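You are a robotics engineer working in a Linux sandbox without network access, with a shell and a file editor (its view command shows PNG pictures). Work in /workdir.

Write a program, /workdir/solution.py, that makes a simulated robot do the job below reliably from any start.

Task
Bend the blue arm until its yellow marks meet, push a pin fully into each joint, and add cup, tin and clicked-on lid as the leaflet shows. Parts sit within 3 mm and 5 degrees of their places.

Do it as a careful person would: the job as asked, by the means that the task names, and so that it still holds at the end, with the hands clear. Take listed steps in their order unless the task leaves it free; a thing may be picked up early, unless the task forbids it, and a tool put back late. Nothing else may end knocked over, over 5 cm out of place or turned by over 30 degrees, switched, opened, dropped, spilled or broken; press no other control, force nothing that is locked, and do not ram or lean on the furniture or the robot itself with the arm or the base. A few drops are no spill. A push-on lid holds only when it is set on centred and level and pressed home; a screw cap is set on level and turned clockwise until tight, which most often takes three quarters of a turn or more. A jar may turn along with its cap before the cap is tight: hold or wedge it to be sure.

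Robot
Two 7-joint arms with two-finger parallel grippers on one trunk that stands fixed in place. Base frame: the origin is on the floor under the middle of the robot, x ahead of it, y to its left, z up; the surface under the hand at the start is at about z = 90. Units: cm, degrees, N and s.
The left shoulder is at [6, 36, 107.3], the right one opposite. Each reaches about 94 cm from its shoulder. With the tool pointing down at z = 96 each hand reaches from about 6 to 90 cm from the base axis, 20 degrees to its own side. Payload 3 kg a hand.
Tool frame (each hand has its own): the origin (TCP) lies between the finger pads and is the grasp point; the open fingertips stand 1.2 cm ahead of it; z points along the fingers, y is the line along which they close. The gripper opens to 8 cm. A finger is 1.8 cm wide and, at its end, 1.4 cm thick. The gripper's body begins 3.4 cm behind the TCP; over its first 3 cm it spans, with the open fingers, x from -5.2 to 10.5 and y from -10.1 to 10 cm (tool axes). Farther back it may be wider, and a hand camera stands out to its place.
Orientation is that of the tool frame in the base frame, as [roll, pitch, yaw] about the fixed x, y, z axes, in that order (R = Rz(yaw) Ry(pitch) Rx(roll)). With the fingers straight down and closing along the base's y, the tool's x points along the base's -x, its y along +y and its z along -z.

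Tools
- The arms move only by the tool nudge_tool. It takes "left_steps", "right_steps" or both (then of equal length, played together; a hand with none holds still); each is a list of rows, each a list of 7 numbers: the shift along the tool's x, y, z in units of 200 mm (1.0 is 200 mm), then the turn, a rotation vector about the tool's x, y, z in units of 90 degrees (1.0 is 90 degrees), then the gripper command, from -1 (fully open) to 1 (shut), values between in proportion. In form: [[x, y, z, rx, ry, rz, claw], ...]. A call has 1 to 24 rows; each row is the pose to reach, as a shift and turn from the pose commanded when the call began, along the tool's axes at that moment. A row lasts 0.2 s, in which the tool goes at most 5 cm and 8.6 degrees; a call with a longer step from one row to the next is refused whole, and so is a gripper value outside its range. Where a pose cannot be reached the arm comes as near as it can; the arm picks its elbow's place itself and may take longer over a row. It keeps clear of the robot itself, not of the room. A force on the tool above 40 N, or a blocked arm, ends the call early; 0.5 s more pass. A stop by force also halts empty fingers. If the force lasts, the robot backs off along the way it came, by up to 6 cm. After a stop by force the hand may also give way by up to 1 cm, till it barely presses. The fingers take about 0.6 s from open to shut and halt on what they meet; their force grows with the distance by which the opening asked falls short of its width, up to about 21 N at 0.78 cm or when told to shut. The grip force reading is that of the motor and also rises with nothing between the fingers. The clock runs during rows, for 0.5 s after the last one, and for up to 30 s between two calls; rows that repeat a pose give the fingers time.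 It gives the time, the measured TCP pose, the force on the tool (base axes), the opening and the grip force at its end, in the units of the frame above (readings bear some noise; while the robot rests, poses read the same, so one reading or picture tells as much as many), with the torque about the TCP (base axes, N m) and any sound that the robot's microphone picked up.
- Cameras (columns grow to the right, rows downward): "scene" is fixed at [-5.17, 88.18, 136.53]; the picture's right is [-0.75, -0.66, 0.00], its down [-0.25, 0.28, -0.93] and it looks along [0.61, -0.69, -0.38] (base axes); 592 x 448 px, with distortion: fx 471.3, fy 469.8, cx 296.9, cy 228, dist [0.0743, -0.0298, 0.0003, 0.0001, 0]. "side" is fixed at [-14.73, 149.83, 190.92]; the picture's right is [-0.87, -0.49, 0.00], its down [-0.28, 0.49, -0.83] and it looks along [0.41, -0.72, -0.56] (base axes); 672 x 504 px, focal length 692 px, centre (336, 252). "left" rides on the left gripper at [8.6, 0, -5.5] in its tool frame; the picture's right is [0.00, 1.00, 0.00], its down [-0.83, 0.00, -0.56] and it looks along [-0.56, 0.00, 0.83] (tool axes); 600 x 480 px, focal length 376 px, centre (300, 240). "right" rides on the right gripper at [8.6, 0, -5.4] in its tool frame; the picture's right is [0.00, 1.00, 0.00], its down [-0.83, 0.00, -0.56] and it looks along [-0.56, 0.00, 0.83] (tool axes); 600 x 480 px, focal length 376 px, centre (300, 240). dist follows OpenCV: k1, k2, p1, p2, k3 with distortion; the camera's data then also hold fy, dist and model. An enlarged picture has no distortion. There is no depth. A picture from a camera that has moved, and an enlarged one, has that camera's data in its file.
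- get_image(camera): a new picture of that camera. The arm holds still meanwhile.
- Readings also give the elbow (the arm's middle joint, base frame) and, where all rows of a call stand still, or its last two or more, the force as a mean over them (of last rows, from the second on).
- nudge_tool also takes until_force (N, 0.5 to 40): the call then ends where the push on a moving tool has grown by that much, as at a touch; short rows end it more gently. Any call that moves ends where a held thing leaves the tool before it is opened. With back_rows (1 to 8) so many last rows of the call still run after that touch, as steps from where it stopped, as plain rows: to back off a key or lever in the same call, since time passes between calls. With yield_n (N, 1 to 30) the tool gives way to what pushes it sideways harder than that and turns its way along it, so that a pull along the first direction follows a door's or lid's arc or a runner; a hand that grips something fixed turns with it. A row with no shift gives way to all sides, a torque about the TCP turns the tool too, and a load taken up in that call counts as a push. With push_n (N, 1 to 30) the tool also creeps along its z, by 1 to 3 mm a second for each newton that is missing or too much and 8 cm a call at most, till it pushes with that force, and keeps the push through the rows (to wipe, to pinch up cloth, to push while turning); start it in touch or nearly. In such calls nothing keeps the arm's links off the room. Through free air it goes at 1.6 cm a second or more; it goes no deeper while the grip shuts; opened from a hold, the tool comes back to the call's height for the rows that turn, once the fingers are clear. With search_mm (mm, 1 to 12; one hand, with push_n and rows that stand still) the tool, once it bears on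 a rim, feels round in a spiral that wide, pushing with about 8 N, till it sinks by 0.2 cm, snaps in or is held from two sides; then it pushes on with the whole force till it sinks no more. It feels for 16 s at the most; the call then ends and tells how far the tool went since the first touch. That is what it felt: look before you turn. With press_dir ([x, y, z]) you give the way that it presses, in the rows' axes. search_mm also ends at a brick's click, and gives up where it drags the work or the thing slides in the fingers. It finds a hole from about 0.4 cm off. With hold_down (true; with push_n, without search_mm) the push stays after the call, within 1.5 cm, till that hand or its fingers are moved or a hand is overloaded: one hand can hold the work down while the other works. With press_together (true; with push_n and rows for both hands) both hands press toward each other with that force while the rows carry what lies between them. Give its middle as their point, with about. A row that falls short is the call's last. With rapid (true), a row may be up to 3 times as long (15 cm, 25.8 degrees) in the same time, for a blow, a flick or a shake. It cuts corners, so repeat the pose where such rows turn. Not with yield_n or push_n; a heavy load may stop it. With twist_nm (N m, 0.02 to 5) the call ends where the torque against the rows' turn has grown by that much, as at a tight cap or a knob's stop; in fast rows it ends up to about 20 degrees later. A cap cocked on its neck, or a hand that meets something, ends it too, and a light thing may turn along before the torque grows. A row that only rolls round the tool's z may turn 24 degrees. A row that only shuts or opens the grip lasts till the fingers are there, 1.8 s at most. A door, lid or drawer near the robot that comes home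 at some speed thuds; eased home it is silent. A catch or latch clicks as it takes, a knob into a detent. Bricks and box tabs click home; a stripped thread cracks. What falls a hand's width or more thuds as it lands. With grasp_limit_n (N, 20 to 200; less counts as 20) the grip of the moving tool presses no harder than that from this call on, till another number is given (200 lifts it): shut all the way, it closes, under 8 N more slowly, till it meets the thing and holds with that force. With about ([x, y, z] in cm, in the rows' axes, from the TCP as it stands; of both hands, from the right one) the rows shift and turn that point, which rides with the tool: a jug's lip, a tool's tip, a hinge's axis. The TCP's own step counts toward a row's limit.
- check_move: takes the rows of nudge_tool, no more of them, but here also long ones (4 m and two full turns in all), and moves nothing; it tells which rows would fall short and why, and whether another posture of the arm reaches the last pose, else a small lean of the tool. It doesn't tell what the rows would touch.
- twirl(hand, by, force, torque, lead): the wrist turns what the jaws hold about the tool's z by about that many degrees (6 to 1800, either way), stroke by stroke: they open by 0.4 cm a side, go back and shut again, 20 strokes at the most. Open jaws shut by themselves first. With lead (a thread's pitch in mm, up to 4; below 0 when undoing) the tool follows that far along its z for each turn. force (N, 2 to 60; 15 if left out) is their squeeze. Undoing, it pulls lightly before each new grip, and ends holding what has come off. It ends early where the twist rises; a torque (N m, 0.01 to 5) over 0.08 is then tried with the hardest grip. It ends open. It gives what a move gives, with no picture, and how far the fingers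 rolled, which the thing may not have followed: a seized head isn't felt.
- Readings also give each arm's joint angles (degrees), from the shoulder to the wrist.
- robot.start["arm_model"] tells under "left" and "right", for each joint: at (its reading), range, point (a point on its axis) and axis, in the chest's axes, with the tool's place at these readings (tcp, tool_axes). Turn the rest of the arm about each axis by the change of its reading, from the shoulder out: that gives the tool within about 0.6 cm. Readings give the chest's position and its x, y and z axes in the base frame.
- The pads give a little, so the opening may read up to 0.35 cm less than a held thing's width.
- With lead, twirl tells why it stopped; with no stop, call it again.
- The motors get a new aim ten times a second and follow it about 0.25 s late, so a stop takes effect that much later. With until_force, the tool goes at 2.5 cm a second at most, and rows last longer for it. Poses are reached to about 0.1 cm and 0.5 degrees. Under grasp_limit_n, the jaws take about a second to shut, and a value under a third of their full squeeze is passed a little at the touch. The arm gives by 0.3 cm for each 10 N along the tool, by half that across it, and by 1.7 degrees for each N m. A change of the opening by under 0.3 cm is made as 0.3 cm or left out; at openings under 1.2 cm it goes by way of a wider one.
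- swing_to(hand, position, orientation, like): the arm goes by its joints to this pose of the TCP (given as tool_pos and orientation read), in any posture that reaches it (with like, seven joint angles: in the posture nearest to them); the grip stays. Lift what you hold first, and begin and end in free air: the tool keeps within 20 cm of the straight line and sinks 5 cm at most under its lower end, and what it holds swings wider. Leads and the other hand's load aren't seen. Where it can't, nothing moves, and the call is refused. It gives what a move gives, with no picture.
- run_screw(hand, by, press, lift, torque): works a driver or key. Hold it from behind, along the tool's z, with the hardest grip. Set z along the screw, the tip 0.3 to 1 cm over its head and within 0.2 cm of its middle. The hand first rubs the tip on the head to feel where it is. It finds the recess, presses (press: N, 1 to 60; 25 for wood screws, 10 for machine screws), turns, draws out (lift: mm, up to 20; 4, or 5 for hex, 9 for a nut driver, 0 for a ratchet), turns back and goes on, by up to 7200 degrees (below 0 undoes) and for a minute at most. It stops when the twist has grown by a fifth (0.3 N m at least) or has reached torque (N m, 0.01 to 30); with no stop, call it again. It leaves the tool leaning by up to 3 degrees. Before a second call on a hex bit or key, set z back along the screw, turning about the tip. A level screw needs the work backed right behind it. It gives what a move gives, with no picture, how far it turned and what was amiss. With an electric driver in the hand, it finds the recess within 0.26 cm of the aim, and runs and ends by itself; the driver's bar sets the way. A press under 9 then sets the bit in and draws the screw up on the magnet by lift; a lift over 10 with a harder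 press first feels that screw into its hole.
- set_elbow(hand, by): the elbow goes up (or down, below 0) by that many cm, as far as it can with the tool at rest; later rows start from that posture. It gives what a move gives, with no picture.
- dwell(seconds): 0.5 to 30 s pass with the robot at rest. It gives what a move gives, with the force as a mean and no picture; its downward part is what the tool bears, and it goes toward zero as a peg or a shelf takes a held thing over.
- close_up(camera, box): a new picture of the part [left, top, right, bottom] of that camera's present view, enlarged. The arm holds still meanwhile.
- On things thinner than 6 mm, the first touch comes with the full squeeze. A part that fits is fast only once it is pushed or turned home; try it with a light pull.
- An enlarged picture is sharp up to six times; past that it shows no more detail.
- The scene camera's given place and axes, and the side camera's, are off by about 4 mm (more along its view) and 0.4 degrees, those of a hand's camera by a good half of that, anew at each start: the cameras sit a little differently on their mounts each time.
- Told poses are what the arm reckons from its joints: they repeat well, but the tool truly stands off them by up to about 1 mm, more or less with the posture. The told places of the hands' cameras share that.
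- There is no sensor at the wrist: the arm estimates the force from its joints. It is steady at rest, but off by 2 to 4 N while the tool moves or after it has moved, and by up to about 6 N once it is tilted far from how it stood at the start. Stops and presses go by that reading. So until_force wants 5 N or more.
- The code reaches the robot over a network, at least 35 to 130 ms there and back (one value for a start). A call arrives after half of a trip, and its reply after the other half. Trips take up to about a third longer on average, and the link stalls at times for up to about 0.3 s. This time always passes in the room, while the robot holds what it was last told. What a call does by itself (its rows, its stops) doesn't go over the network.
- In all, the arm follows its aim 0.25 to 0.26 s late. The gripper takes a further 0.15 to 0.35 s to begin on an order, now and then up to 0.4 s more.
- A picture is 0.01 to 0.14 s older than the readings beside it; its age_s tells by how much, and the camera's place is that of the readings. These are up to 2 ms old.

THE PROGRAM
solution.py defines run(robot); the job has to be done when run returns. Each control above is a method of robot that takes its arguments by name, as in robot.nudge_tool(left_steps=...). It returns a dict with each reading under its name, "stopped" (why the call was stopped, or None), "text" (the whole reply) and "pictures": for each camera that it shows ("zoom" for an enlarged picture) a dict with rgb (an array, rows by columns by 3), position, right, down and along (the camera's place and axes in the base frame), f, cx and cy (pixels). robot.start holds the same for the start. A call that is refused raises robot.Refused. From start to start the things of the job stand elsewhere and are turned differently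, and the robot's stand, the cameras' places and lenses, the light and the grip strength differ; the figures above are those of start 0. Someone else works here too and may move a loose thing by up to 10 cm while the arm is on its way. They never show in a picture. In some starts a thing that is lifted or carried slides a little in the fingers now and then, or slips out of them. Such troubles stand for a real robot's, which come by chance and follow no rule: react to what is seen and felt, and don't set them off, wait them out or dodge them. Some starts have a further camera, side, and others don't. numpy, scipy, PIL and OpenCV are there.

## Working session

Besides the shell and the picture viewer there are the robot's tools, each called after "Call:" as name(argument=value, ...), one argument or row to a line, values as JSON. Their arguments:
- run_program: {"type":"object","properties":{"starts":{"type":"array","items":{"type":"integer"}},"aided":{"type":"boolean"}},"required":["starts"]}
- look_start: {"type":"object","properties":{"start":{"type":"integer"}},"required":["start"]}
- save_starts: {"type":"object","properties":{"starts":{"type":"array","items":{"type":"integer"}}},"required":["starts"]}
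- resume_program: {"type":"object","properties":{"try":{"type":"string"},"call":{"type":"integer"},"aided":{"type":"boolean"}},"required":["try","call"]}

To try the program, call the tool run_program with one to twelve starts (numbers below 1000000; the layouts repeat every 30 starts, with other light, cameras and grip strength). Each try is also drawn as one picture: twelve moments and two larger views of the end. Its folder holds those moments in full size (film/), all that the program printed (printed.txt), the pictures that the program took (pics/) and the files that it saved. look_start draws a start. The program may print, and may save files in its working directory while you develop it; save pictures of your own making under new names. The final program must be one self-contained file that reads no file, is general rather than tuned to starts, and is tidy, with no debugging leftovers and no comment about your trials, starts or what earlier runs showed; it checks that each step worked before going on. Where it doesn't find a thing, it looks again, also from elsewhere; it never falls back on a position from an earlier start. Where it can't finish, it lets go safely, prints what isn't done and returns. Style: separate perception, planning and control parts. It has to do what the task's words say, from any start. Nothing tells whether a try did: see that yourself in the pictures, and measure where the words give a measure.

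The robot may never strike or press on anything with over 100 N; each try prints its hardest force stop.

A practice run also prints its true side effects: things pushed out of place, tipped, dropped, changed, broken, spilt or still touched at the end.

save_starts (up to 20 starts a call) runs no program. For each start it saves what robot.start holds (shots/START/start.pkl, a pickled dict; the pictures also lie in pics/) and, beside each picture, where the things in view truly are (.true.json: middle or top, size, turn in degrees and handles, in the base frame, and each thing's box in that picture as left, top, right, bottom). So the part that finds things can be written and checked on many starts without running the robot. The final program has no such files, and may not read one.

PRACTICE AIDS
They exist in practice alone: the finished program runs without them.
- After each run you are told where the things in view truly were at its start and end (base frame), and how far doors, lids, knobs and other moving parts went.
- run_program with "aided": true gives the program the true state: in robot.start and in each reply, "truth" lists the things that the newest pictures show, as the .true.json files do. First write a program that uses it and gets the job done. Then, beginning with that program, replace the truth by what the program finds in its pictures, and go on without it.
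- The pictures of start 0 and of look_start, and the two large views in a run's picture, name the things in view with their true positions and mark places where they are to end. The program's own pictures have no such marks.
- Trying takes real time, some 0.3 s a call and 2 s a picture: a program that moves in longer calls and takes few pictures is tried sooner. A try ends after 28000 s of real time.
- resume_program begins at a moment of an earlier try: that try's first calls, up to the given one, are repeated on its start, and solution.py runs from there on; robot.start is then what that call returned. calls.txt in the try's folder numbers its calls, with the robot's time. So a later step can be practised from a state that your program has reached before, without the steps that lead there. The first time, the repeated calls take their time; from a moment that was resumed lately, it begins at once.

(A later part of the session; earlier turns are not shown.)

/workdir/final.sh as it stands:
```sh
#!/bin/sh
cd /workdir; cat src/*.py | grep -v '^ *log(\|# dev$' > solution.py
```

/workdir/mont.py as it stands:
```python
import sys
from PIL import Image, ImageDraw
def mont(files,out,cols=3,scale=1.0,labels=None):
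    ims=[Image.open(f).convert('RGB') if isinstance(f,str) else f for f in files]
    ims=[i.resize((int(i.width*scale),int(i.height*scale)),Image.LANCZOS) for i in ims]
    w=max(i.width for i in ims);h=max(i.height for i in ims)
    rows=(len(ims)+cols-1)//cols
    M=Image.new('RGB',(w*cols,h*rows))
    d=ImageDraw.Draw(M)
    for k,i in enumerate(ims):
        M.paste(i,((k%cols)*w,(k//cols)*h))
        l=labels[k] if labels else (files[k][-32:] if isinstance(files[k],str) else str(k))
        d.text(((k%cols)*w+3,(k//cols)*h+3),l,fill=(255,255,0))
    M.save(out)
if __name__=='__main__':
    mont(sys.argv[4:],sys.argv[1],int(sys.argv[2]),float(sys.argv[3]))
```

```bash
cd /workdir; sh final.sh; awk 'length>120' solution.py | head; python3 -c "import solution"; grep -n "log(\|# dev\|dump\|\.stats\|\.last\b\|truth" solution.py; wc solution.py; python3 -m pyflakes solution.py 2>/dev/null | head; sed -n 1,222p src/a_geometry.py
```

```text
536:    return np.log(rgb + 8.0) @ np.asarray(tint, np.float32)
612:        logs = np.log(colours + 8.0)
821:    logs = cv2.GaussianBlur(np.log(view.rgb + 8.0), (0, 0), 0.9 * blur)
  2699  15434 129714 solution.py
"""Pose the blue training arm, pin its joints, and add tin, lid and cup.

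Parts of this file: geometry, shapes, perception, planning, control, the job.
Lengths are in cm, angles in degrees, forces in N, all in the robot's base frame.
"""
import collections
import contextlib
import copy
import itertools
import math

import cv2
import numpy as np
from scipy.linalg import block_diag, eigvalsh
from scipy.spatial.transform import Rotation

# --------------------------------------------------------------------------
# Geometry
# --------------------------------------------------------------------------

X, Y, Z = np.eye(3)
HANDS = ("left", "right")
SIDE = {"left": 1.0, "right": -1.0}
OTHER = {"left": "right", "right": "left"}
TABLE = 90.0


def vec(*values):
    return np.array(values, float)


def unit(v):
    v = np.asarray(v, float)
    return v / np.maximum(np.linalg.norm(v, axis=-1, keepdims=True), 1e-12)


def polar(degrees):
    return vec(math.cos(math.radians(degrees)), math.sin(math.radians(degrees)))


def heading(degrees):
    return np.append(polar(degrees), 0.0)


def azimuth(v):
    return math.degrees(math.atan2(v[1], v[0]))


def angle_between(a, b):
    return math.degrees(math.acos(float(np.clip(unit(a) @ unit(b), -1, 1))))


def spin(degrees):
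    """Rotation matrix of a rotation vector that is given in degrees."""
    return cv2.Rodrigues(np.radians(np.asarray(degrees, float)))[0]


def spin_of(matrix):
    return np.degrees(Rotation.from_matrix(matrix).as_rotvec())


def axes(z, x):
    """Axes with the given z, and with x as near to the given one as can be."""
    z = unit(z)
    x = unit(x - z * (x @ z))
    return np.column_stack([x, np.cross(z, x), z])


def axes_along(z):
    return axes(z, X if abs(unit(z)[0]) < 0.8 else Y)


class Pose:
    """A place p and axes R."""

    def __init__(self, p=(0, 0, 0), R=None):
        self.p = np.array(p, float)
        self.R = np.eye(3) if R is None else R

    def __matmul__(self, other):
        return Pose(self.p + self.R @ other.p, self.R @ other.R)

    def __call__(self, points):
        return np.asarray(points, float) @ self.R.T + self.p

    def inverse(self):
        return Pose(-self.R.T @ self.p, self.R.T)

    def shifted(self, by):
        return Pose(self.p + by, self.R)

    def backed(self, by):
        return self.shifted(-by * self.z)

    def distance(self, other):
        """Length and angle between two poses."""
        return np.linalg.norm(other.p - self.p), np.linalg.norm(spin_of(self.R.T @ other.R))

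    def line_to(self, other, step, turn):
        """Evenly spaced poses up to the other one, without this one."""
        length, angle = self.distance(other)
        n = max(1, math.ceil(length / step), math.ceil(angle / turn))
        twist = spin_of(self.R.T @ other.R)
        return [Pose(self.p + (other.p - self.p) * i / n, self.R @ spin(twist * i / n))
                for i in range(1, n + 1)]

    @property
    def z(self):
        return self.R[:, 2]


def small_pose(six):
    return Pose(six[:3], spin(six[3:6]))


class Solid:
    """A convex body through parallel loops with the same number of corners.

    tint weighs the logarithms of red, green and blue so that the body stands out from what
    lies behind it; it is zero for bare metal and None where the outline is of no use.
    """

    def __init__(self, loops, tint=None, creases=False):
        loops = np.array(loops)
        self.corners, self.numbers = loops.reshape(-1, 3), np.arange(loops.size // 3).reshape(loops.shape[:2])
        self.tint, self.creases = tint, creases
        self.middle = self.corners.mean(0)
        first, n = loops[0], loops.shape[1]
        cap = np.cross(first[n // 3] - first[0], first[2 * n // 3] - first[0])
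        sides = np.cross(np.roll(loops[:-1], -1, 1) - loops[:-1], loops[1:] - loops[:-1])
        normals = unit(np.vstack([sides.reshape(-1, 3), cap, cap]))
        anchors = np.vstack([self.corners[:-n], first[0], loops[-1, 0]])
        self.normals = normals * np.sign(((anchors - self.middle) * normals).sum(1))[:, None]
        self.offsets = (self.normals * anchors).sum(1)

    def clearance(self, points):
        """A lower bound of each point's distance from the body; negative inside."""
        return (points @ self.normals.T - self.offsets).max(-1)

    def hit(self, eye, rays):
        """How many ray lengths from the eye each ray meets the body; inf where it does not."""
        slope = rays @ self.normals.T
        room = self.offsets - self.normals @ eye
        t = room / np.where(np.abs(slope) < 1e-9, 1e-9, slope)
        enter = np.where(slope < 0, t, -np.inf).max(1)
        leave = np.where(slope >= 0, t, np.inf).min(1)
        return np.where((enter < leave) & (enter > 0), enter, np.inf)

    def edges(self, eye):
        """Pairs of corner numbers for the edges that an eye sees as outline or crease."""
        numbers, n = self.numbers, self.numbers.shape[1]
        facing = self.normals @ eye > self.offsets
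        sides = facing[:-2].reshape(-1, n)
        faces = np.vstack([np.full(n, facing[-2]), sides, np.full(n, facing[-1])])
        round_shown = (faces[:-1] | faces[1:]) if self.creases else (faces[:-1] != faces[1:])
        return np.vstack([np.dstack([numbers[:-1], numbers[1:]])[sides != np.roll(sides, 1, 1)],
                          np.dstack([numbers, np.roll(numbers, -1, 1)])[round_shown]])


class Decal:
    """A flat patch on a surface: a mark, a cap or a hole."""

    def __init__(self, loop, normal, tint):
        self.corners, self.normal, self.tint = loop, normal, tint
        self.middle = loop.mean(0)

    def edges(self, eye):
        here = np.arange(len(self.corners))
        facing = unit(eye - self.middle) @ self.normal > 0.3
        return np.column_stack([here, np.roll(here, -1)])[:len(here) if facing else 0]


def circle(radius, centre=(0, 0), n=40):
    a = np.arange(n) * 2 * np.pi / n
    return np.column_stack([np.cos(a), np.sin(a)]) * radius + centre


def rounded(discs, n=48):
    """The outline of the hull of discs, each (u, v, radius)."""
    a = (np.arange(n) + 0.5) * 2 * np.pi / n
    ways = np.column_stack([np.cos(a), np.sin(a)])
    discs = np.asarray(discs, float)
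    outer = discs[(ways @ discs[:, :2].T + discs[:, 2]).argmax(1)]
    return outer[:, :2] + ways * outer[:, 2:]


def rectangle(u0, u1, v0, v1):
    return vec((u0, v0), (u1, v0), (u1, v1), (u0, v1))


def dash(degrees, inner, outer, width, centre=(0, 0)):
    c, s = polar(degrees)
    return rectangle(inner, outer, -width / 2, width / 2) @ vec((c, s), (-s, c)) + centre


def at_x(loop, x):
    return np.column_stack([np.full(len(loop), x), loop])


def at_z(loop, z):
    return np.column_stack([loop, np.full(len(loop), z)])


def slab_x(loop, x0, x1, tint=None):
    return Solid([at_x(loop, x0), at_x(loop, x1)], tint)


def slab_z(loop, z0, z1, tint=None):
    return Solid([at_z(loop, z0), at_z(loop, z1)], tint)


def box(x0, x1, y0, y1, z0, z1, tint=None):
    return slab_z(rectangle(x0, x1, y0, y1), z0, z1, tint)


def lathe(profile, tint=None, creases=False, centre=(0, 0), n=32):
    """A round body about z; its profile lists (z, radius)."""
    return Solid([at_z(circle(radius, centre, n), z) for z, radius in profile], tint, creases)


def drum(z0, z1, radius, tint=None, creases=False, centre=(0, 0), n=40):
    return lathe(((z0, radius), (z1, radius)), tint, creases, centre, n)
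```

```bash
cd /workdir; sed -n 270,290p src/g_motion.py; sed -n 1,100p src/j_control.py; cat src/c_edges.py
```

```text
            return None
        path = min(paths, key=lambda path: np.linalg.norm(np.diff(path, axis=0), axis=1).sum())
        hops, i = [], 0
        while i < len(path) - 1:
            j = next(j for j in range(len(path) - 1, i, -1)
                     if j == i + 1 or (not roundabout and free(path[i], path[j])))
            hops, i = hops + self.hops(hand, path[i], path[j]), j
        return hops

    def hops(self, hand, a, b):
        """A joint move cut into pieces in which no joint turns far and the tool neither strays nor sinks much."""
        places = self.bodies[hand].at(np.linspace(a, b, 13))[1]
        strays = np.linalg.norm(places - np.linspace(places[0], places[-1], 13), axis=1).max()
        sinks = min(places[0, 2], places[-1, 2]) - places[:, 2].min()
        if np.abs(b - a).max() < HOP and strays < 13 and sinks < 3:
            return [b]
        return self.hops(hand, a, (a + b) / 2) + self.hops(hand, (a + b) / 2, b)


# --------------------------------------------------------------------------
# Control: the robot's hands and cameras
# --------------------------------------------------------------------------


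class Setback(Exception):
    """A step did not work out and is to be tried afresh."""


class Contact(Setback):
    """The arm met something where it should not have."""


class Refusal(Setback):
    """The robot would not carry a call out."""


def euler_of(R):
    pitch = math.atan2(-R[2, 0], math.hypot(R[0, 0], R[1, 0]))
    yaw = math.atan2(R[1, 0], R[0, 0])
    rest = (spin(Z * math.degrees(yaw)) @ spin(Y * math.degrees(pitch))).T @ R
    return [math.degrees(angle) for angle in (math.atan2(rest[2, 1], rest[2, 2]), pitch, yaw)]


class Hand:
    """One arm with its gripper and camera; the readings are shared with the other one."""

    def __init__(self, robot, name, readings):
        self.robot, self.name, self.readings = robot, name, readings
        self.aim = self.pose
        self.opening = self.gap
        self.heard = ""

    def reading(self, what):
        return np.array(self.readings[f"{self.name}_{what}"], float)

    @property
    def pose(self):
        turn = Rotation.from_euler("xyz", self.reading("orientation"), degrees=True)
        return Pose(self.reading("tool_pos"), turn.as_matrix())

    @property
    def joints(self):
        return self.reading("joint angles")

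    @property
    def gap(self):
        return float(self.reading("finger_gap"))

    @property
    def force(self):
        return self.reading("force")

    def call(self, control, **arguments):
        try:
            reply = getattr(self.robot, control)(**arguments)
        except self.robot.Refused as refusal:
            raise Refusal(f"{control} was refused: {refusal}") from None
        self.readings.update(reply)
        self.heard += "".join(line for line in reply["text"].splitlines() if line.startswith("heard"))
        if "heard" in reply["text"]: log("  HEARD", [line for line in reply["text"].splitlines() if line.startswith("heard")])  # dev
        return reply

    def follow(self, poses, **guard):
        """Go through closely spaced poses. Tells whether a force or a block ended that early."""
        for first in range(0, len(poses), 24):
            some = poses[first:first + 24]
            moves = [self.aim.inverse() @ pose for pose in some]
            claw = min(1.0, max(-1.0, 1 - self.opening / 4))
            rows = [[*map(float, move.p / 20), *map(float, spin_of(move.R) / 90), claw] for move in moves]
            reply = self.call("nudge_tool", **{f"{self.name}_steps": rows}, **guard)
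            self.aim = some[-1]
            if reply["stopped"]:
                self.aim = self.pose
                return True
        return False

    def go(self, *poses, pace=2.5, **guard):
        """Go through the poses in straight lines, pace cm a row, and come to rest."""
        rows = []
        for pose in poses:
            rows += (rows[-1] if rows else self.aim).line_to(pose, pace, min(7.0, 4 * pace))
        return self.follow(rows + rows[-1:], **guard)

    def turn_about(self, pivot, axis, angle):
        """Carry what is held round an axis, making up for the arm's give. Tells how far it went."""
        start, hinge = self.aim, Pose(pivot, axes_along(axis))
        first, asked, gone = azimuth(hinge.inverse()(self.pose.p)), 0.0, 0.0
        for _ in range(4):
            more = angle - gone
            if abs(more) < 0.2 or abs(asked + more - angle) > 5:
                break
            turns = np.linspace(asked, asked + more, 2 + int(abs(more) / 2.5))[1:]
            arc = [hinge @ Pose(R=spin(Z * turn)) @ hinge.inverse() @ start for turn in turns]
            stopped = self.follow(arc + arc[-1:])
            asked, gone = asked + more, (azimuth(hinge.inverse()(self.pose.p)) - first + 180) % 360 - 180
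            if stopped:
                break


# --------------------------------------------------------------------------
# Perception: pictures, and fitting shapes to the edges in them
# --------------------------------------------------------------------------


class View:
    """A picture of a hand's camera, with the tool's pose and the fingers' opening."""

    def __init__(self, picture, hand, tool, gap):
        self.hand, self.tool, self.gap = hand, tool, gap
        self.rgb = picture["rgb"].astype(np.float32)
        self.f = float(picture["f"])
        self.centre = vec(picture["cx"] - 0.5, picture["cy"] - 0.5)
        self.size = vec(self.rgb.shape[1], self.rgb.shape[0])
        told = np.column_stack([picture["right"], picture["down"], picture["along"]])
        self.told = Pose(picture["position"], Rotation.from_matrix(told).as_matrix())
        self.camera = self.told
        self.shows_arm = False

    def project(self, points, camera=None):
        camera = camera or self.camera
        local = (np.asarray(points) - camera.p) @ camera.R
        return self.f * local[..., :2] / np.maximum(local[..., 2:], 0.1) + self.centre

    def rays(self, pixels):
        flat = (np.asarray(pixels, float) - self.centre) / self.f
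        return np.concatenate([flat, np.ones(flat.shape[:-1] + (1,))], -1) @ self.camera.R.T

    def on_level(self, pixels, height):
        rays = self.rays(pixels)
        return self.camera.p + rays * (height - self.camera.p[2]) / np.minimum(rays[..., 2:], -1e-3)

    def inside(self, pixels, margin=2):
        return ((pixels > margin) & (pixels < self.size - 1 - margin)).all(-1)

    def sample(self, pixels, image=None):
        """The image at an array of pixels of shape (m, n, 2)."""
        grid = np.ascontiguousarray(pixels, np.float32)
        return cv2.remap(self.rgb if image is None else image, grid, None, cv2.INTER_LINEAR,
                         borderMode=cv2.BORDER_REPLICATE)

    def fingers(self):
        return [] if self.gap is None else [(solid, self.tool) for solid in finger_solids(self.gap, 0.15)]

    def mask(self, placed):
        """The pixels that the fingers and the placed solids cover."""
        covered = np.zeros(self.rgb.shape[:2], np.uint8)
        for item, pose in self.fingers() + list(placed):
            corners = pose(item.corners)
            if ((corners - self.camera.p) @ self.camera.z).max() > 1:
                outline = cv2.convexHull(np.clip(self.project(corners), -3e4, 3e4).round().astype(np.int32))
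                cv2.fillConvexPoly(covered, outline, 1)
        return cv2.dilate(covered, np.ones((3, 3))) > 0

    def at(self, image, points):
        """The image's values at an array of points of shape (m, n, 3); NaN outside the picture."""
        pixels = self.project(points)
        return np.where(self.inside(pixels, 0), self.sample(pixels, image), np.nan)

    def sees(self, points, others=()):
        """Which points lie in the picture and are hidden neither by fingers nor by the others."""
        rays = points - self.camera.p
        depth = first_hit(self.fingers() + list(others), self.camera.p, rays)[0]
        return self.inside(self.project(points)) & (depth > 1 - 0.2 / np.linalg.norm(rays, axis=1))

    def shows(self, thing, others, share):
        """Whether all of a thing lies in the picture, and that share of it in plain sight."""
        skin = thing.skin()
        return self.inside(self.project(skin)).all() and self.sees(skin, others).mean() > share


def tinted(rgb, tint):
    return np.log(rgb + 8.0) @ np.asarray(tint, np.float32)


def first_hit(placed, eye, rays):
    """For each ray, how far along it the first of the placed solids is, and that one's number."""
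    depth = np.full((len(placed) + 1, len(rays)), np.inf)
    for i, (item, pose) in enumerate(placed):
        if isinstance(item, Solid):
            depth[i] = item.hit((eye - pose.p) @ pose.R, rays @ pose.R)
    return depth.min(0), depth.argmin(0)


def corners_of(placed):
    return np.vstack([pose(item.corners) for item, pose in placed])


class Edges:
    """Points on the edges of placed shapes that a view should show, and where it does show them."""

    def __init__(self, view, placed, others=(), spacing=0.4):
        self.view = view
        eye = view.camera.p
        ends, share, pieces, owner, first = [], [], [], [], 0
        for i, (item, pose) in enumerate(placed):
            if item.tint is not None:
                pairs = item.edges((eye - pose.p) @ pose.R)
                length = np.linalg.norm(item.corners[pairs[:, 0]] - item.corners[pairs[:, 1]], axis=1)
                count = np.ceil(length / (spacing if isinstance(item, Solid) else spacing / 2)).astype(int)
                ends.append(np.repeat(pairs, count, 0) + first)
                share += [(np.arange(c) + 0.5) / c for c in count]
                pieces.append(np.repeat(count, count))
                owner.append(np.full(count.sum(), i))
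            first += len(item.corners)
        self.ends, self.owner = np.vstack(ends), np.concatenate(owner)
        self.share = np.concatenate(share + [np.zeros(0)])[:, None]
        corners = corners_of(placed)
        self.pixels = view.project(self.points(corners))
        along = view.project(corners[self.ends[:, 1]]) - view.project(corners[self.ends[:, 0]])
        self.lengths = np.linalg.norm(along, axis=1) / np.concatenate(pieces)
        normals = unit(np.column_stack([along[:, 1], -along[:, 0]]))
        middles = view.project(np.array([pose(item.middle) for item, pose in placed]))[self.owner]
        self.normals = normals * np.sign((normals * (self.pixels - middles)).sum(1))[:, None]
        self.tints = np.array([item.tint or METAL for item, _ in placed], np.float32)[self.owner]
        self.depth = (self.points(corners) - eye) @ view.camera.z
        self.keep(view.inside(self.pixels, 4) & (self.depth > 3))
        self.keep(view.sees(self.points(corners), list(placed) + list(others)))
        beyond = view.rays(self.pixels + self.normals * (0.08 * view.f / self.depth)[:, None])
        blockers = list(placed) + view.fingers()
        depth, behind = first_hit(blockers, eye, beyond)
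        kinds = [item.tint for item, _ in placed] + [None] * len(view.fingers())
        alike = np.array([isinstance(placed[o][0], Solid) and not placed[o][0].creases
                          and kinds[o] == kinds[b] for o, b in zip(self.owner, behind)], bool)
        self.keep(np.isinf(depth) | (~alike & (depth > self.depth - 0.5)))
        self.found = np.zeros(len(self.pixels), bool)
        self.seen = self.pixels

    def keep(self, chosen):
        for name in ("ends", "share", "owner", "pixels", "lengths", "normals", "tints", "depth"):
            setattr(self, name, getattr(self, name)[chosen])

    def points(self, corners):
        return corners[self.ends[:, 0]] * (1 - self.share) + corners[self.ends[:, 1]] * self.share

    def search(self, reach):
        """Look for each edge up to reach (cm) to either side of where it is expected."""
        if not len(self.pixels):
            return self
        view = self.view
        span = max(2.5, reach * view.f / np.median(self.depth))
        step = max(0.5, span / 24)
        pad = max(3, round(2.0 * max(1.0, view.f / 800) / step))
        half = math.ceil(span / step) + pad
        offsets = np.arange(-half, half + 1) * step
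        grid = self.pixels[:, None] + offsets[:, None] * self.normals[:, None]
        across = (self.normals @ vec((0, 1), (-1, 0)))[:, None]
        colours = sum(view.sample(grid + across * k) for k in (-1.5, -0.5, 0.5, 1.5)) / 4
        logs = np.log(colours + 8.0)
        sums = np.cumsum(np.pad(logs, ((0, 0), (1, 0), (0, 0))), 1)
        k = np.arange(pad, len(offsets) - pad)
        jump = ((sums[:, k] - sums[:, k - pad]) - (sums[:, k + 1 + pad] - sums[:, k + 1])) / pad
        bare = ~self.tints.any(1)
        strength = np.where(bare[:, None], 1.5 * np.abs(jump).mean(2), np.einsum("mkc,mc->mk", jump, self.tints))
        score = np.sqrt(np.maximum(strength, 0)) * np.exp(-0.5 * (offsets[k] / (1.2 * span)) ** 2)
        best = score.argmax(1)
        rows = np.arange(len(best))
        window = colours[rows[:, None], k[best][:, None] + np.arange(-pad, pad + 1)]
        change = window[:, 0] - window[:, -1]
        slope = np.maximum(-np.einsum("mkc,mc->mk", np.diff(window, axis=1), change), 0) ** 2
        fine = (slope * (np.arange(-pad, pad) + 0.5)).sum(1) / np.maximum(slope.sum(1), 1e-9)
        self.found = (strength[rows, best] > 0.07) & (best > 0) & (best < len(k) - 1)
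        self.seen = self.pixels + self.normals * (offsets[k[best]] + fine * step)[:, None]
        return self

    def misfit(self, corners, camera):
        """How far (cm) each edge point lies from the edge that was found for it."""
        off = ((self.view.project(self.points(corners), camera) - self.seen) * self.normals).sum(1)
        return off * self.depth / self.view.f


class Fit:
    """The result of fit_edges: values, their covariance, and the number, length and share of edges that agree."""

    def __init__(self, values, covariance, edges, agree):
        self.values, self.covariance, self.edges, self.agree = values, covariance, edges, agree
        self.count = int(sum(a.sum() for a in agree))
        self.length = sum(e.lengths[a].sum() for e, a in zip(edges, agree))
        self.quality = self.count / max(1, sum(len(a) for a in agree))

    @property
    def evenness(self):
        """The share of edges that agree among those of the direction that fares worst."""
        normals = np.vstack([edges.normals * np.sqrt(edges.lengths)[:, None] for edges in self.edges])
        agreeing = normals[np.concatenate(self.agree)]
        return eigvalsh(agreeing.T @ agreeing, normals.T @ normals + 1e-6 * np.eye(2))[0]

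    def by_group(self, sizes):
        """For consecutive groups of so many shapes: how many edge points show, and which share of them agrees."""
        group = np.repeat(np.arange(len(sizes)), sizes)[np.concatenate([edges.owner for edges in self.edges])]
        shown = np.bincount(group, minlength=len(sizes))
        return shown, np.bincount(group, np.concatenate(self.agree), len(sizes)) / np.maximum(shown, 1)


def fit_edges(views, shape, prior, covariance, reaches, camera=None, others=(), spacing=0.4, tolerance=0.06):
    """Move shape(values) until its edges lie on those in the views.

    camera(values, number) gives a view's camera where that is being estimated too.
    """
    values = np.array(prior, float)
    stiffness = np.linalg.inv(covariance)
    camera = camera or (lambda _, i: views[i].camera)

    def misfits(v):
        corners = corners_of(shape(v))
        return [e.misfit(corners, camera(v, i)) for i, e in enumerate(edges)]

    for reach in reaches:
        for i, view in enumerate(views):
            view.camera = camera(values, i)
        edges = [Edges(view, shape(values), others, spacing).search(reach) for view in views]
        found = np.concatenate([e.found for e in edges])
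        noise = np.concatenate([np.maximum(0.025, 0.4 * e.depth / e.view.f)
                                * math.sqrt(max(1.0, len(e.depth) / 30)) for e in edges])
        start = np.concatenate(misfits(values))
        slopes = np.column_stack([(np.concatenate(misfits(values + 1e-3 * d)) - start) / 1e-3
                                  for d in np.eye(len(values))])
        change = np.zeros(len(values))
        for scale in (1.0, 0.5, 0.3, 0.2, 0.2):
            off = start + slopes @ change
            weight = found / noise ** 2 / (1 + (off / max(0.04, scale * reach)) ** 2) ** 2
            normal = slopes.T @ (weight[:, None] * slopes) + stiffness
            change = -np.linalg.solve(normal, slopes.T @ (weight * start) + stiffness @ (values - prior))
        values = values + change
    for i, view in enumerate(views):
        view.camera = camera(values, i)
    agree = [e.found & (np.abs(off) < np.maximum(tolerance, 0.9 * e.depth / e.view.f))
             for e, off in zip(edges, misfits(values))]
    return Fit(values, np.linalg.inv(normal), edges, agree)
```

Call:
run_program(
  starts=[24,25,26],
)

```text
start 24: the program ran to its end; ended at 1295 s after 648 calls; force stops 0; side effects: none; picture: runs/060_start24/film.png
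truly, at the start (base frame, cm): red locking pin middle [55.9, 50.6, 90.8], turned -72.0 degrees; red locking pin middle [60.6, 30.7, 90.8], turned 13.0 degrees; red locking pin middle [62.6, 40.1, 90.8], turned 61.0 degrees; red locking pin middle [57.5, 24.5, 90.8], turned 125.0 degrees; small shaker tin middle [33.9, -15.4, 93.5], turned -117.0 degrees; small orange cup middle [55.0, -25.6, 92.6], turned -102.0 degrees; small shaker lid middle [54.6, -14.6, 91.7], turned -32.0 degrees; blue forearm middle [69.1, -2.6, 108.7], turned to -60.0 degrees (shut -90.0, open 15.0); blue wrist middle [70.9, -10.6, 105.1], turned to 45.0 degrees (shut -45.0, open 75.0); blue upper arm middle [60.6, 7.4, 105.8], turned to 30.0 degrees (shut -30.0, open 45.0); pin holder middle [55.0, 36.0, 92.0], turned -90.0 degrees; blue turret middle [59.0, 13.8, 96.9], turned to 30.0 degrees (shut -45.0, open 60.0); leaflet middle [84.8, 36.5, 103.3], turned -107.0 degrees
truly, at the end (base frame, cm): red locking pin middle [57.1, 13.8, 102.4], turned -92.0 degrees; red locking pin middle [57.1, 8.3, 118.2], turned -89.0 degrees; red locking pin middle [55.6, 18.2, 94.1], turned 56.0 degrees; red locking pin middle [57.1, -0.4, 106.8], turned -90.0 degrees; small shaker tin middle [57.1, -7.0, 104.8], turned 110.0 degrees; small orange cup middle [52.8, 0.0, 93.4], turned -177.0 degrees; small shaker lid middle [57.1, -7.1, 109.2], turned -34.0 degrees
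truly, parts that move: blue forearm turns from -90 (shut) to 15 (open) degrees: -60 at the start, -60 to 4.5 on the way, 0.1 at the end; blue wrist turns from -45 (shut) to 75 (open) degrees: 45 at the start, -0.2 to 45 on the way, 0.5 at the end; blue upper arm turns from -30 (shut) to 45 (open) degrees: 30 at the start, -0.3 to 30.2 on the way, 0.3 at the end; blue turret turns from -45 (shut) to 60 (open) degrees: 30 at the start, -0.4 to 30.1 on the way, -0.3 at the end
Tin: the tin slipped out of the fingers.
Tin: the tin did not go in.
Tin: the tin did not go in.
Tin: the tin did not go in.
Done.

start 25: the program ran to its end; ended at 893 s after 462 calls; force stops 0; side effects: none; picture: runs/060_start25/film.png
truly, at the start (base frame, cm): red locking pin middle [56.3, 47.9, 90.8], turned 81.0 degrees; red locking pin middle [39.6, 22.4, 90.8], turned -21.0 degrees; red locking pin middle [42.6, 9.8, 90.8], turned 17.0 degrees; red locking pin middle [63.2, 34.7, 90.8], turned 23.0 degrees; small shaker tin middle [64.6, -20.0, 93.5], turned 115.0 degrees; small orange cup middle [45.5, -31.8, 92.6], turned 144.0 degrees; small shaker lid middle [40.8, -19.0, 91.7], turned 6.0 degrees; blue wrist middle [70.9, -15.6, 105.1], turned to 45.0 degrees (shut -45.0, open 75.0); blue forearm middle [69.1, -7.6, 108.7], turned to -60.0 degrees (shut -90.0, open 15.0); blue upper arm middle [60.6, 2.4, 105.8], turned to 30.0 degrees (shut -30.0, open 45.0); leaflet middle [78.8, 32.9, 103.3], turned -90.0 degrees; pin holder middle [55.0, 31.0, 92.0], turned -90.0 degrees; blue turret middle [59.0, 8.8, 96.9], turned to 30.0 degrees (shut -45.0, open 60.0)
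truly, at the end (base frame, cm): red locking pin middle [57.1, 8.8, 102.4], turned -90.0 degrees; red locking pin middle [55.6, 13.2, 94.1], turned 56.0 degrees; red locking pin middle [57.2, 3.2, 118.2], turned -88.0 degrees; red locking pin middle [57.2, -5.3, 106.8], turned 91.0 degrees; small shaker tin middle [57.2, -12.0, 104.9], turned 117.0 degrees; small orange cup middle [52.8, -5.1, 93.4], turned 173.0 degrees; small shaker lid middle [57.2, -12.1, 109.3], turned 22.0 degrees
truly, parts that move: blue wrist turns from -45 (shut) to 75 (open) degrees: 45 at the start, -0.4 to 45 on the way, -0.2 at the end; blue forearm turns from -90 (shut) to 15 (open) degrees: -60 at the start, -60 to 4.5 on the way, 0.2 at the end; blue upper arm turns from -30 (shut) to 45 (open) degrees: 30 at the start, -0.1 to 30 on the way, 0.3 at the end; blue turret turns from -45 (shut) to 60 (open) degrees: 30 at the start, 0.1 to 30.1 on the way, 0.1 at the end
Wrist pin: a swing was stopped: stopped (right hand): the held thing left the tool; the commanded pose is now the measured one.
Check: the pin slipped out of the fingers.
Done.

start 26: the program ran to its end; ended at 870 s after 458 calls; force stops 0; side effects: none; picture: runs/060_start26/film.png
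truly, at the start (base frame, cm): red locking pin middle [43.9, 24.6, 90.8], turned -85.0 degrees; red locking pin middle [42.3, 7.3, 90.8], turned -132.0 degrees; red locking pin middle [48.7, 46.5, 90.8], turned 147.0 degrees; red locking pin middle [62.4, 39.0, 90.8], turned -50.0 degrees; small shaker tin middle [55.5, -39.5, 93.5], turned 111.0 degrees; small orange cup middle [45.5, -12.3, 92.6], turned 66.0 degrees; small shaker lid middle [46.4, -29.9, 91.7], turned 19.0 degrees; blue wrist middle [70.9, -5.6, 105.1], turned to 45.0 degrees (shut -45.0, open 75.0); blue upper arm middle [60.6, 12.4, 105.8], turned to 30.0 degrees (shut -30.0, open 45.0); blue forearm middle [69.1, 2.4, 108.7], turned to -60.0 degrees (shut -90.0, open 15.0); blue turret middle [59.0, 18.8, 96.9], turned to 30.0 degrees (shut -45.0, open 60.0); pin holder middle [55.0, 41.0, 92.0], turned -90.0 degrees; leaflet middle [79.2, 35.4, 103.3], turned -90.0 degrees
truly, at the end (base frame, cm): red locking pin middle [55.6, 23.2, 94.1], turned 56.0 degrees; red locking pin middle [57.1, 18.8, 102.4], turned -90.0 degrees; red locking pin middle [57.1, 13.3, 118.2], turned -90.0 degrees; red locking pin middle [57.1, 4.6, 106.9], turned -90.0 degrees; small shaker tin middle [57.1, -2.0, 105.0], turned -176.0 degrees; small orange cup middle [52.7, 5.0, 93.4], turned -40.0 degrees; small shaker lid middle [57.1, -2.0, 109.4], turned 45.0 degrees; pin holder middle [55.0, 41.0, 92.0], turned -90.0 degrees
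truly, parts that move: blue wrist turns from -45 (shut) to 75 (open) degrees: 45 at the start, -0.3 to 45.1 on the way, -0 at the end; blue upper arm turns from -30 (shut) to 45 (open) degrees: 30 at the start, -0.6 to 30.2 on the way, 0.1 at the end; blue forearm turns from -90 (shut) to 15 (open) degrees: -60 at the start, -60 to 4.6 on the way, -0.1 at the end; blue turret turns from -45 (shut) to 60 (open) degrees: 30 at the start, -0.3 to 30.4 on the way, -0.2 at the end
Tin: the tin is not where it was.
Done.
```

```bash
cd /workdir; ls runs/060_start24/pics | wc -l; grep -n "" runs/060_start24/calls.txt | sed -n 300,560p | cut -c1-150 | awk -F: '{ $1=""; print }' | grep -v swing_to | cut -c1-130 | head -190
```

```text
268
 300 623.9 s nudge_tool
 305 630.6 s get_image
 311 653.8 s nudge_tool
 312 654.0 s get_image
 321 677.2 s get_image
 322 681.3 s nudge_tool
 323 685.6 s nudge_tool
 324 685.7 s get_image
 325 691.0 s nudge_tool
 326 692.7 s nudge_tool
 327 695.7 s nudge_tool
 328 695.8 s get_image
 329 696.3 s close_up
 332 703.4 s get_image
 333 703.9 s close_up
 334 710.4 s nudge_tool
 335 710.6 s get_image
 336 712.0 s nudge_tool
 337 717.9 s nudge_tool
 338 721.7 s nudge_tool
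 339 724.2 s nudge_tool
 341 725.4 s get_image
 342 726.7 s close_up
 343 733.3 s nudge_tool
 344 733.5 s get_image
 345 735.7 s nudge_tool
 346 741.2 s nudge_tool
 347 742.8 s nudge_tool
 348 746.6 s nudge_tool
 349 749.1 s nudge_tool
 351 750.2 s get_image
 352 750.9 s close_up
 353 758.1 s nudge_tool
 354 758.3 s get_image
 355 760.0 s nudge_tool
 356 764.3 s nudge_tool
 357 767.2 s nudge_tool
 358 769.6 s nudge_tool
 363 777.0 s get_image
 364 777.5 s close_up
 365 784.3 s nudge_tool
 366 784.4 s get_image
 367 785.9 s nudge_tool
 368 789.4 s nudge_tool
 369 791.5 s nudge_tool
 370 794.1 s nudge_tool
 371 795.6 s nudge_tool
 372 795.7 s get_image
 377 807.3 s get_image
 378 812.0 s nudge_tool
 379 813.6 s nudge_tool
 380 816.1 s nudge_tool
 381 817.7 s nudge_tool
 382 818.9 s nudge_tool
 383 820.0 s nudge_tool
 384 822.5 s nudge_tool
 385 824.1 s nudge_tool
 390 832.7 s get_image
 393 837.4 s get_image
 394 839.3 s nudge_tool
 395 840.9 s nudge_tool
 396 843.4 s nudge_tool
 397 845.0 s nudge_tool
 398 846.3 s nudge_tool
 399 847.3 s nudge_tool
 400 848.8 s nudge_tool
 401 850.5 s nudge_tool
 404 855.5 s nudge_tool
 405 855.7 s get_image
 410 863.1 s get_image
 411 864.8 s nudge_tool
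 412 866.4 s nudge_tool
 413 868.9 s nudge_tool
 414 870.5 s nudge_tool
 415 871.8 s nudge_tool
 416 873.5 s nudge_tool
 417 875.1 s nudge_tool
 422 882.3 s nudge_tool
 423 882.4 s get_image
 425 886.9 s get_image
 426 890.8 s nudge_tool
 427 894.9 s nudge_tool
 428 895.1 s get_image
 429 900.3 s nudge_tool
 430 902.0 s nudge_tool
 431 905.1 s nudge_tool
 432 905.2 s get_image
 433 905.6 s close_up
 437 915.2 s get_image
 438 915.9 s close_up
 439 922.4 s nudge_tool
 440 922.5 s get_image
 441 924.0 s nudge_tool
 442 929.4 s nudge_tool
 443 931.6 s nudge_tool
 444 933.2 s nudge_tool
 445 936.5 s nudge_tool
 448 941.6 s nudge_tool
 449 941.8 s get_image
 452 947.5 s get_image
 453 949.7 s nudge_tool
 454 953.7 s nudge_tool
 455 953.9 s get_image
 456 956.8 s nudge_tool
 457 958.4 s nudge_tool
 458 961.5 s nudge_tool
 459 961.6 s get_image
 460 962.2 s close_up
 463 968.7 s get_image
 464 969.2 s close_up
 465 975.9 s nudge_tool
 466 976.1 s get_image
 467 977.8 s nudge_tool
 468 981.0 s nudge_tool
 469 985.1 s nudge_tool
 470 986.4 s nudge_tool
 471 987.6 s nudge_tool
 472 988.9 s nudge_tool
 473 990.1 s nudge_tool
 474 991.4 s nudge_tool
 475 992.6 s nudge_tool
 476 994.1 s nudge_tool
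 477 995.8 s nudge_tool
 478 999.0 s nudge_tool
 480 1002.6 s nudge_tool
 481 1002.8 s get_image
 486 1013.1 s get_image
 487 1015.3 s nudge_tool
 488 1017.8 s nudge_tool
 489 1019.4 s nudge_tool
 490 1020.7 s nudge_tool
 491 1021.8 s nudge_tool
 492 1022.8 s nudge_tool
 493 1023.9 s nudge_tool
 494 1025.9 s nudge_tool
 495 1027.6 s nudge_tool
 500 1035.6 s get_image
 503 1040.5 s get_image
 504 1043.1 s nudge_tool
 505 1045.5 s nudge_tool
 506 1048.0 s nudge_tool
 507 1049.6 s nudge_tool
 508 1050.9 s nudge_tool
 509 1052.2 s nudge_tool
 510 1054.2 s nudge_tool
 511 1055.9 s nudge_tool
 514 1061.2 s nudge_tool
 515 1061.3 s get_image
 519 1067.9 s get_image
 520 1069.7 s nudge_tool
 521 1071.4 s nudge_tool
 522 1073.9 s nudge_tool
 523 1075.7 s nudge_tool
 524 1077.0 s nudge_tool
 525 1078.6 s nudge_tool
 526 1080.2 s nudge_tool
 530 1087.3 s nudge_tool
 531 1087.4 s get_image
 536 1097.2 s get_image
 537 1099.4 s nudge_tool
 538 1101.9 s nudge_tool
 539 1103.5 s nudge_tool
 540 1104.6 s nudge_tool
 541 1105.7 s nudge_tool
 542 1106.8 s nudge_tool
 543 1107.8 s nudge_tool
 544 1109.6 s nudge_tool
 545 1111.3 s nudge_tool
 550 1119.4 s get_image
 555 1128.8 s get_image
 556 1131.2 s nudge_tool
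 557 1133.7 s nudge_tool
 558 1135.5 s nudge_tool
 559 1136.6 s nudge_tool
 560 1137.6 s nudge_tool
```

View /workdir/runs/060_start24/film.png

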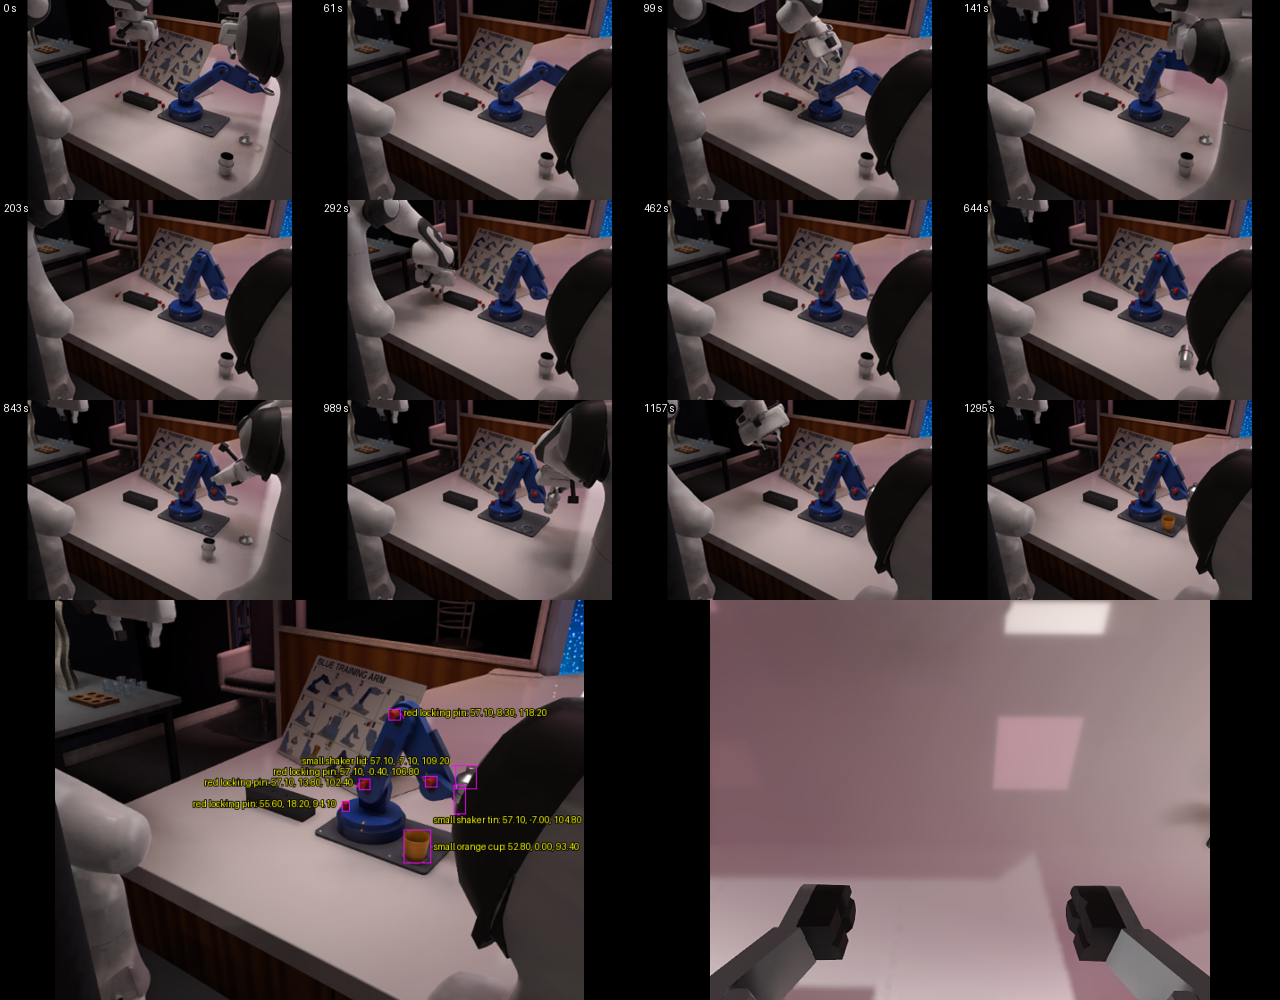

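```bash
cd /workdir; d=runs/060_start24/pics; ls $d/*.png | awk -F/ '{print $NF}' | awk -F_ '$1>=270 && $1<=380' | tr '\n' ' '; python3 mont.py pics/s24.png 4 0.55 $(ls $d/*.png | awk -F/ '{split($NF,a,"_"); if (a[1]>=296 && a[1]<=373) print}')
```

```text
273_left.png 276_left.png 279_left.png 284_left.png 285_zoom.png 291_left.png 292_zoom.png 294_left.png 300_left.png 306_right.png 309_right.png 313_right.png 314_zoom.png 316_right.png 317_zoom.png 320_right.png 331_right.png 337_left.png 340_left.png 348_right.png 356_left.png 365_right.png 369_right.png 373_right.png 374_zoom.png 377_right.png 378_zoom.png 380_right.png 
```

View /workdir/pics/s24.png

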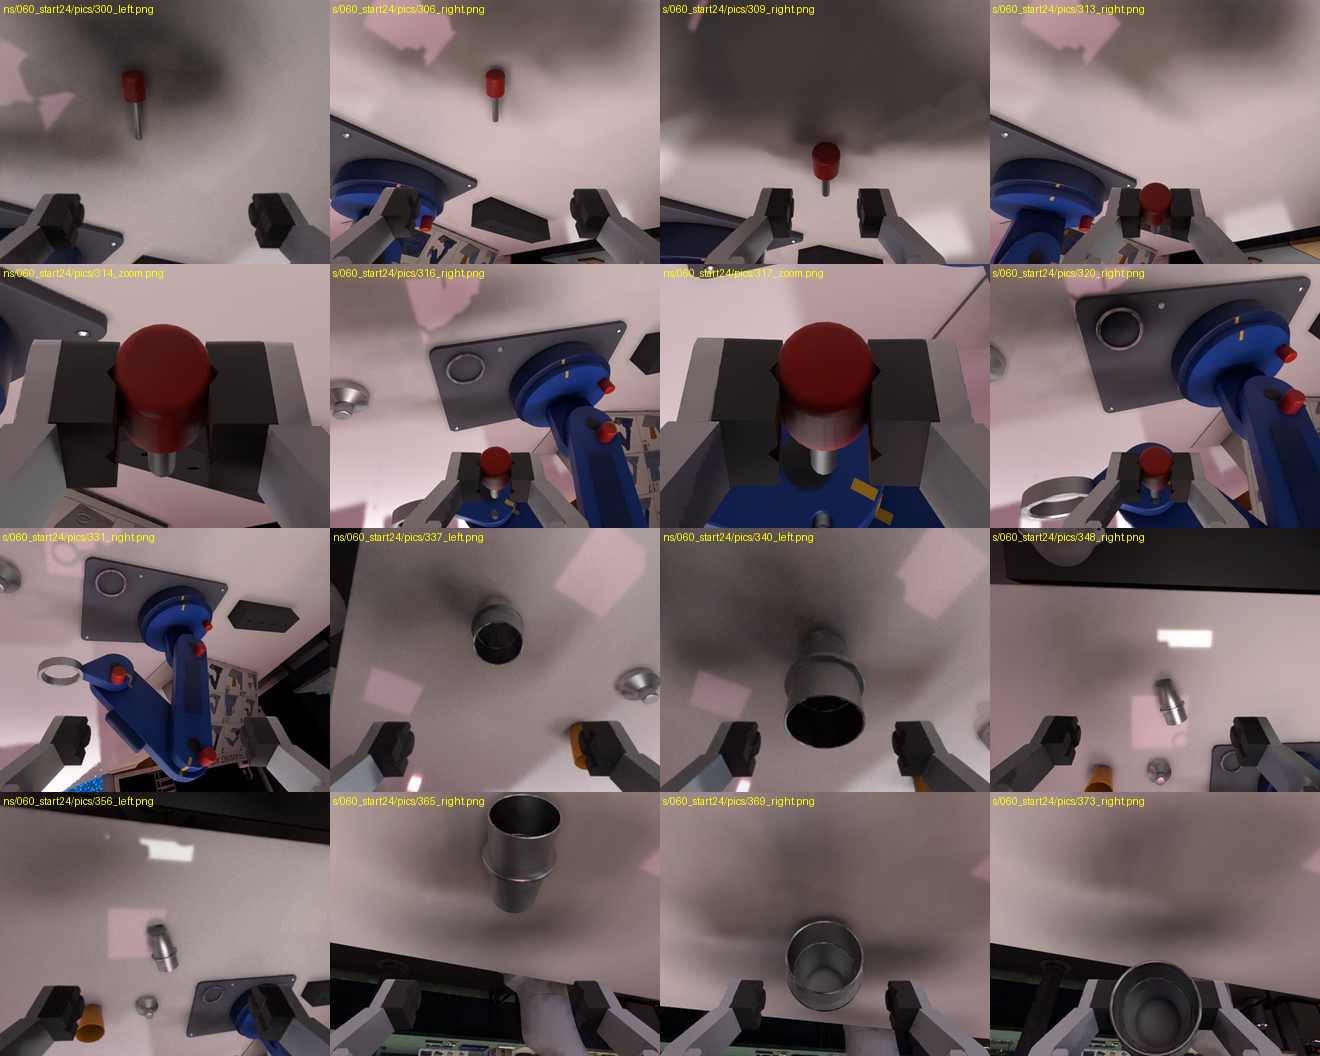

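```bash
cd /workdir; d=runs/060_start24/pics; python3 mont.py pics/s24.png 4 0.55 $(ls $d/*.png | awk -F/ '{split($NF,a,"_"); if (a[1]>=374 && a[1]<=440) print}' | head -16)
```

```text
(no output)
```

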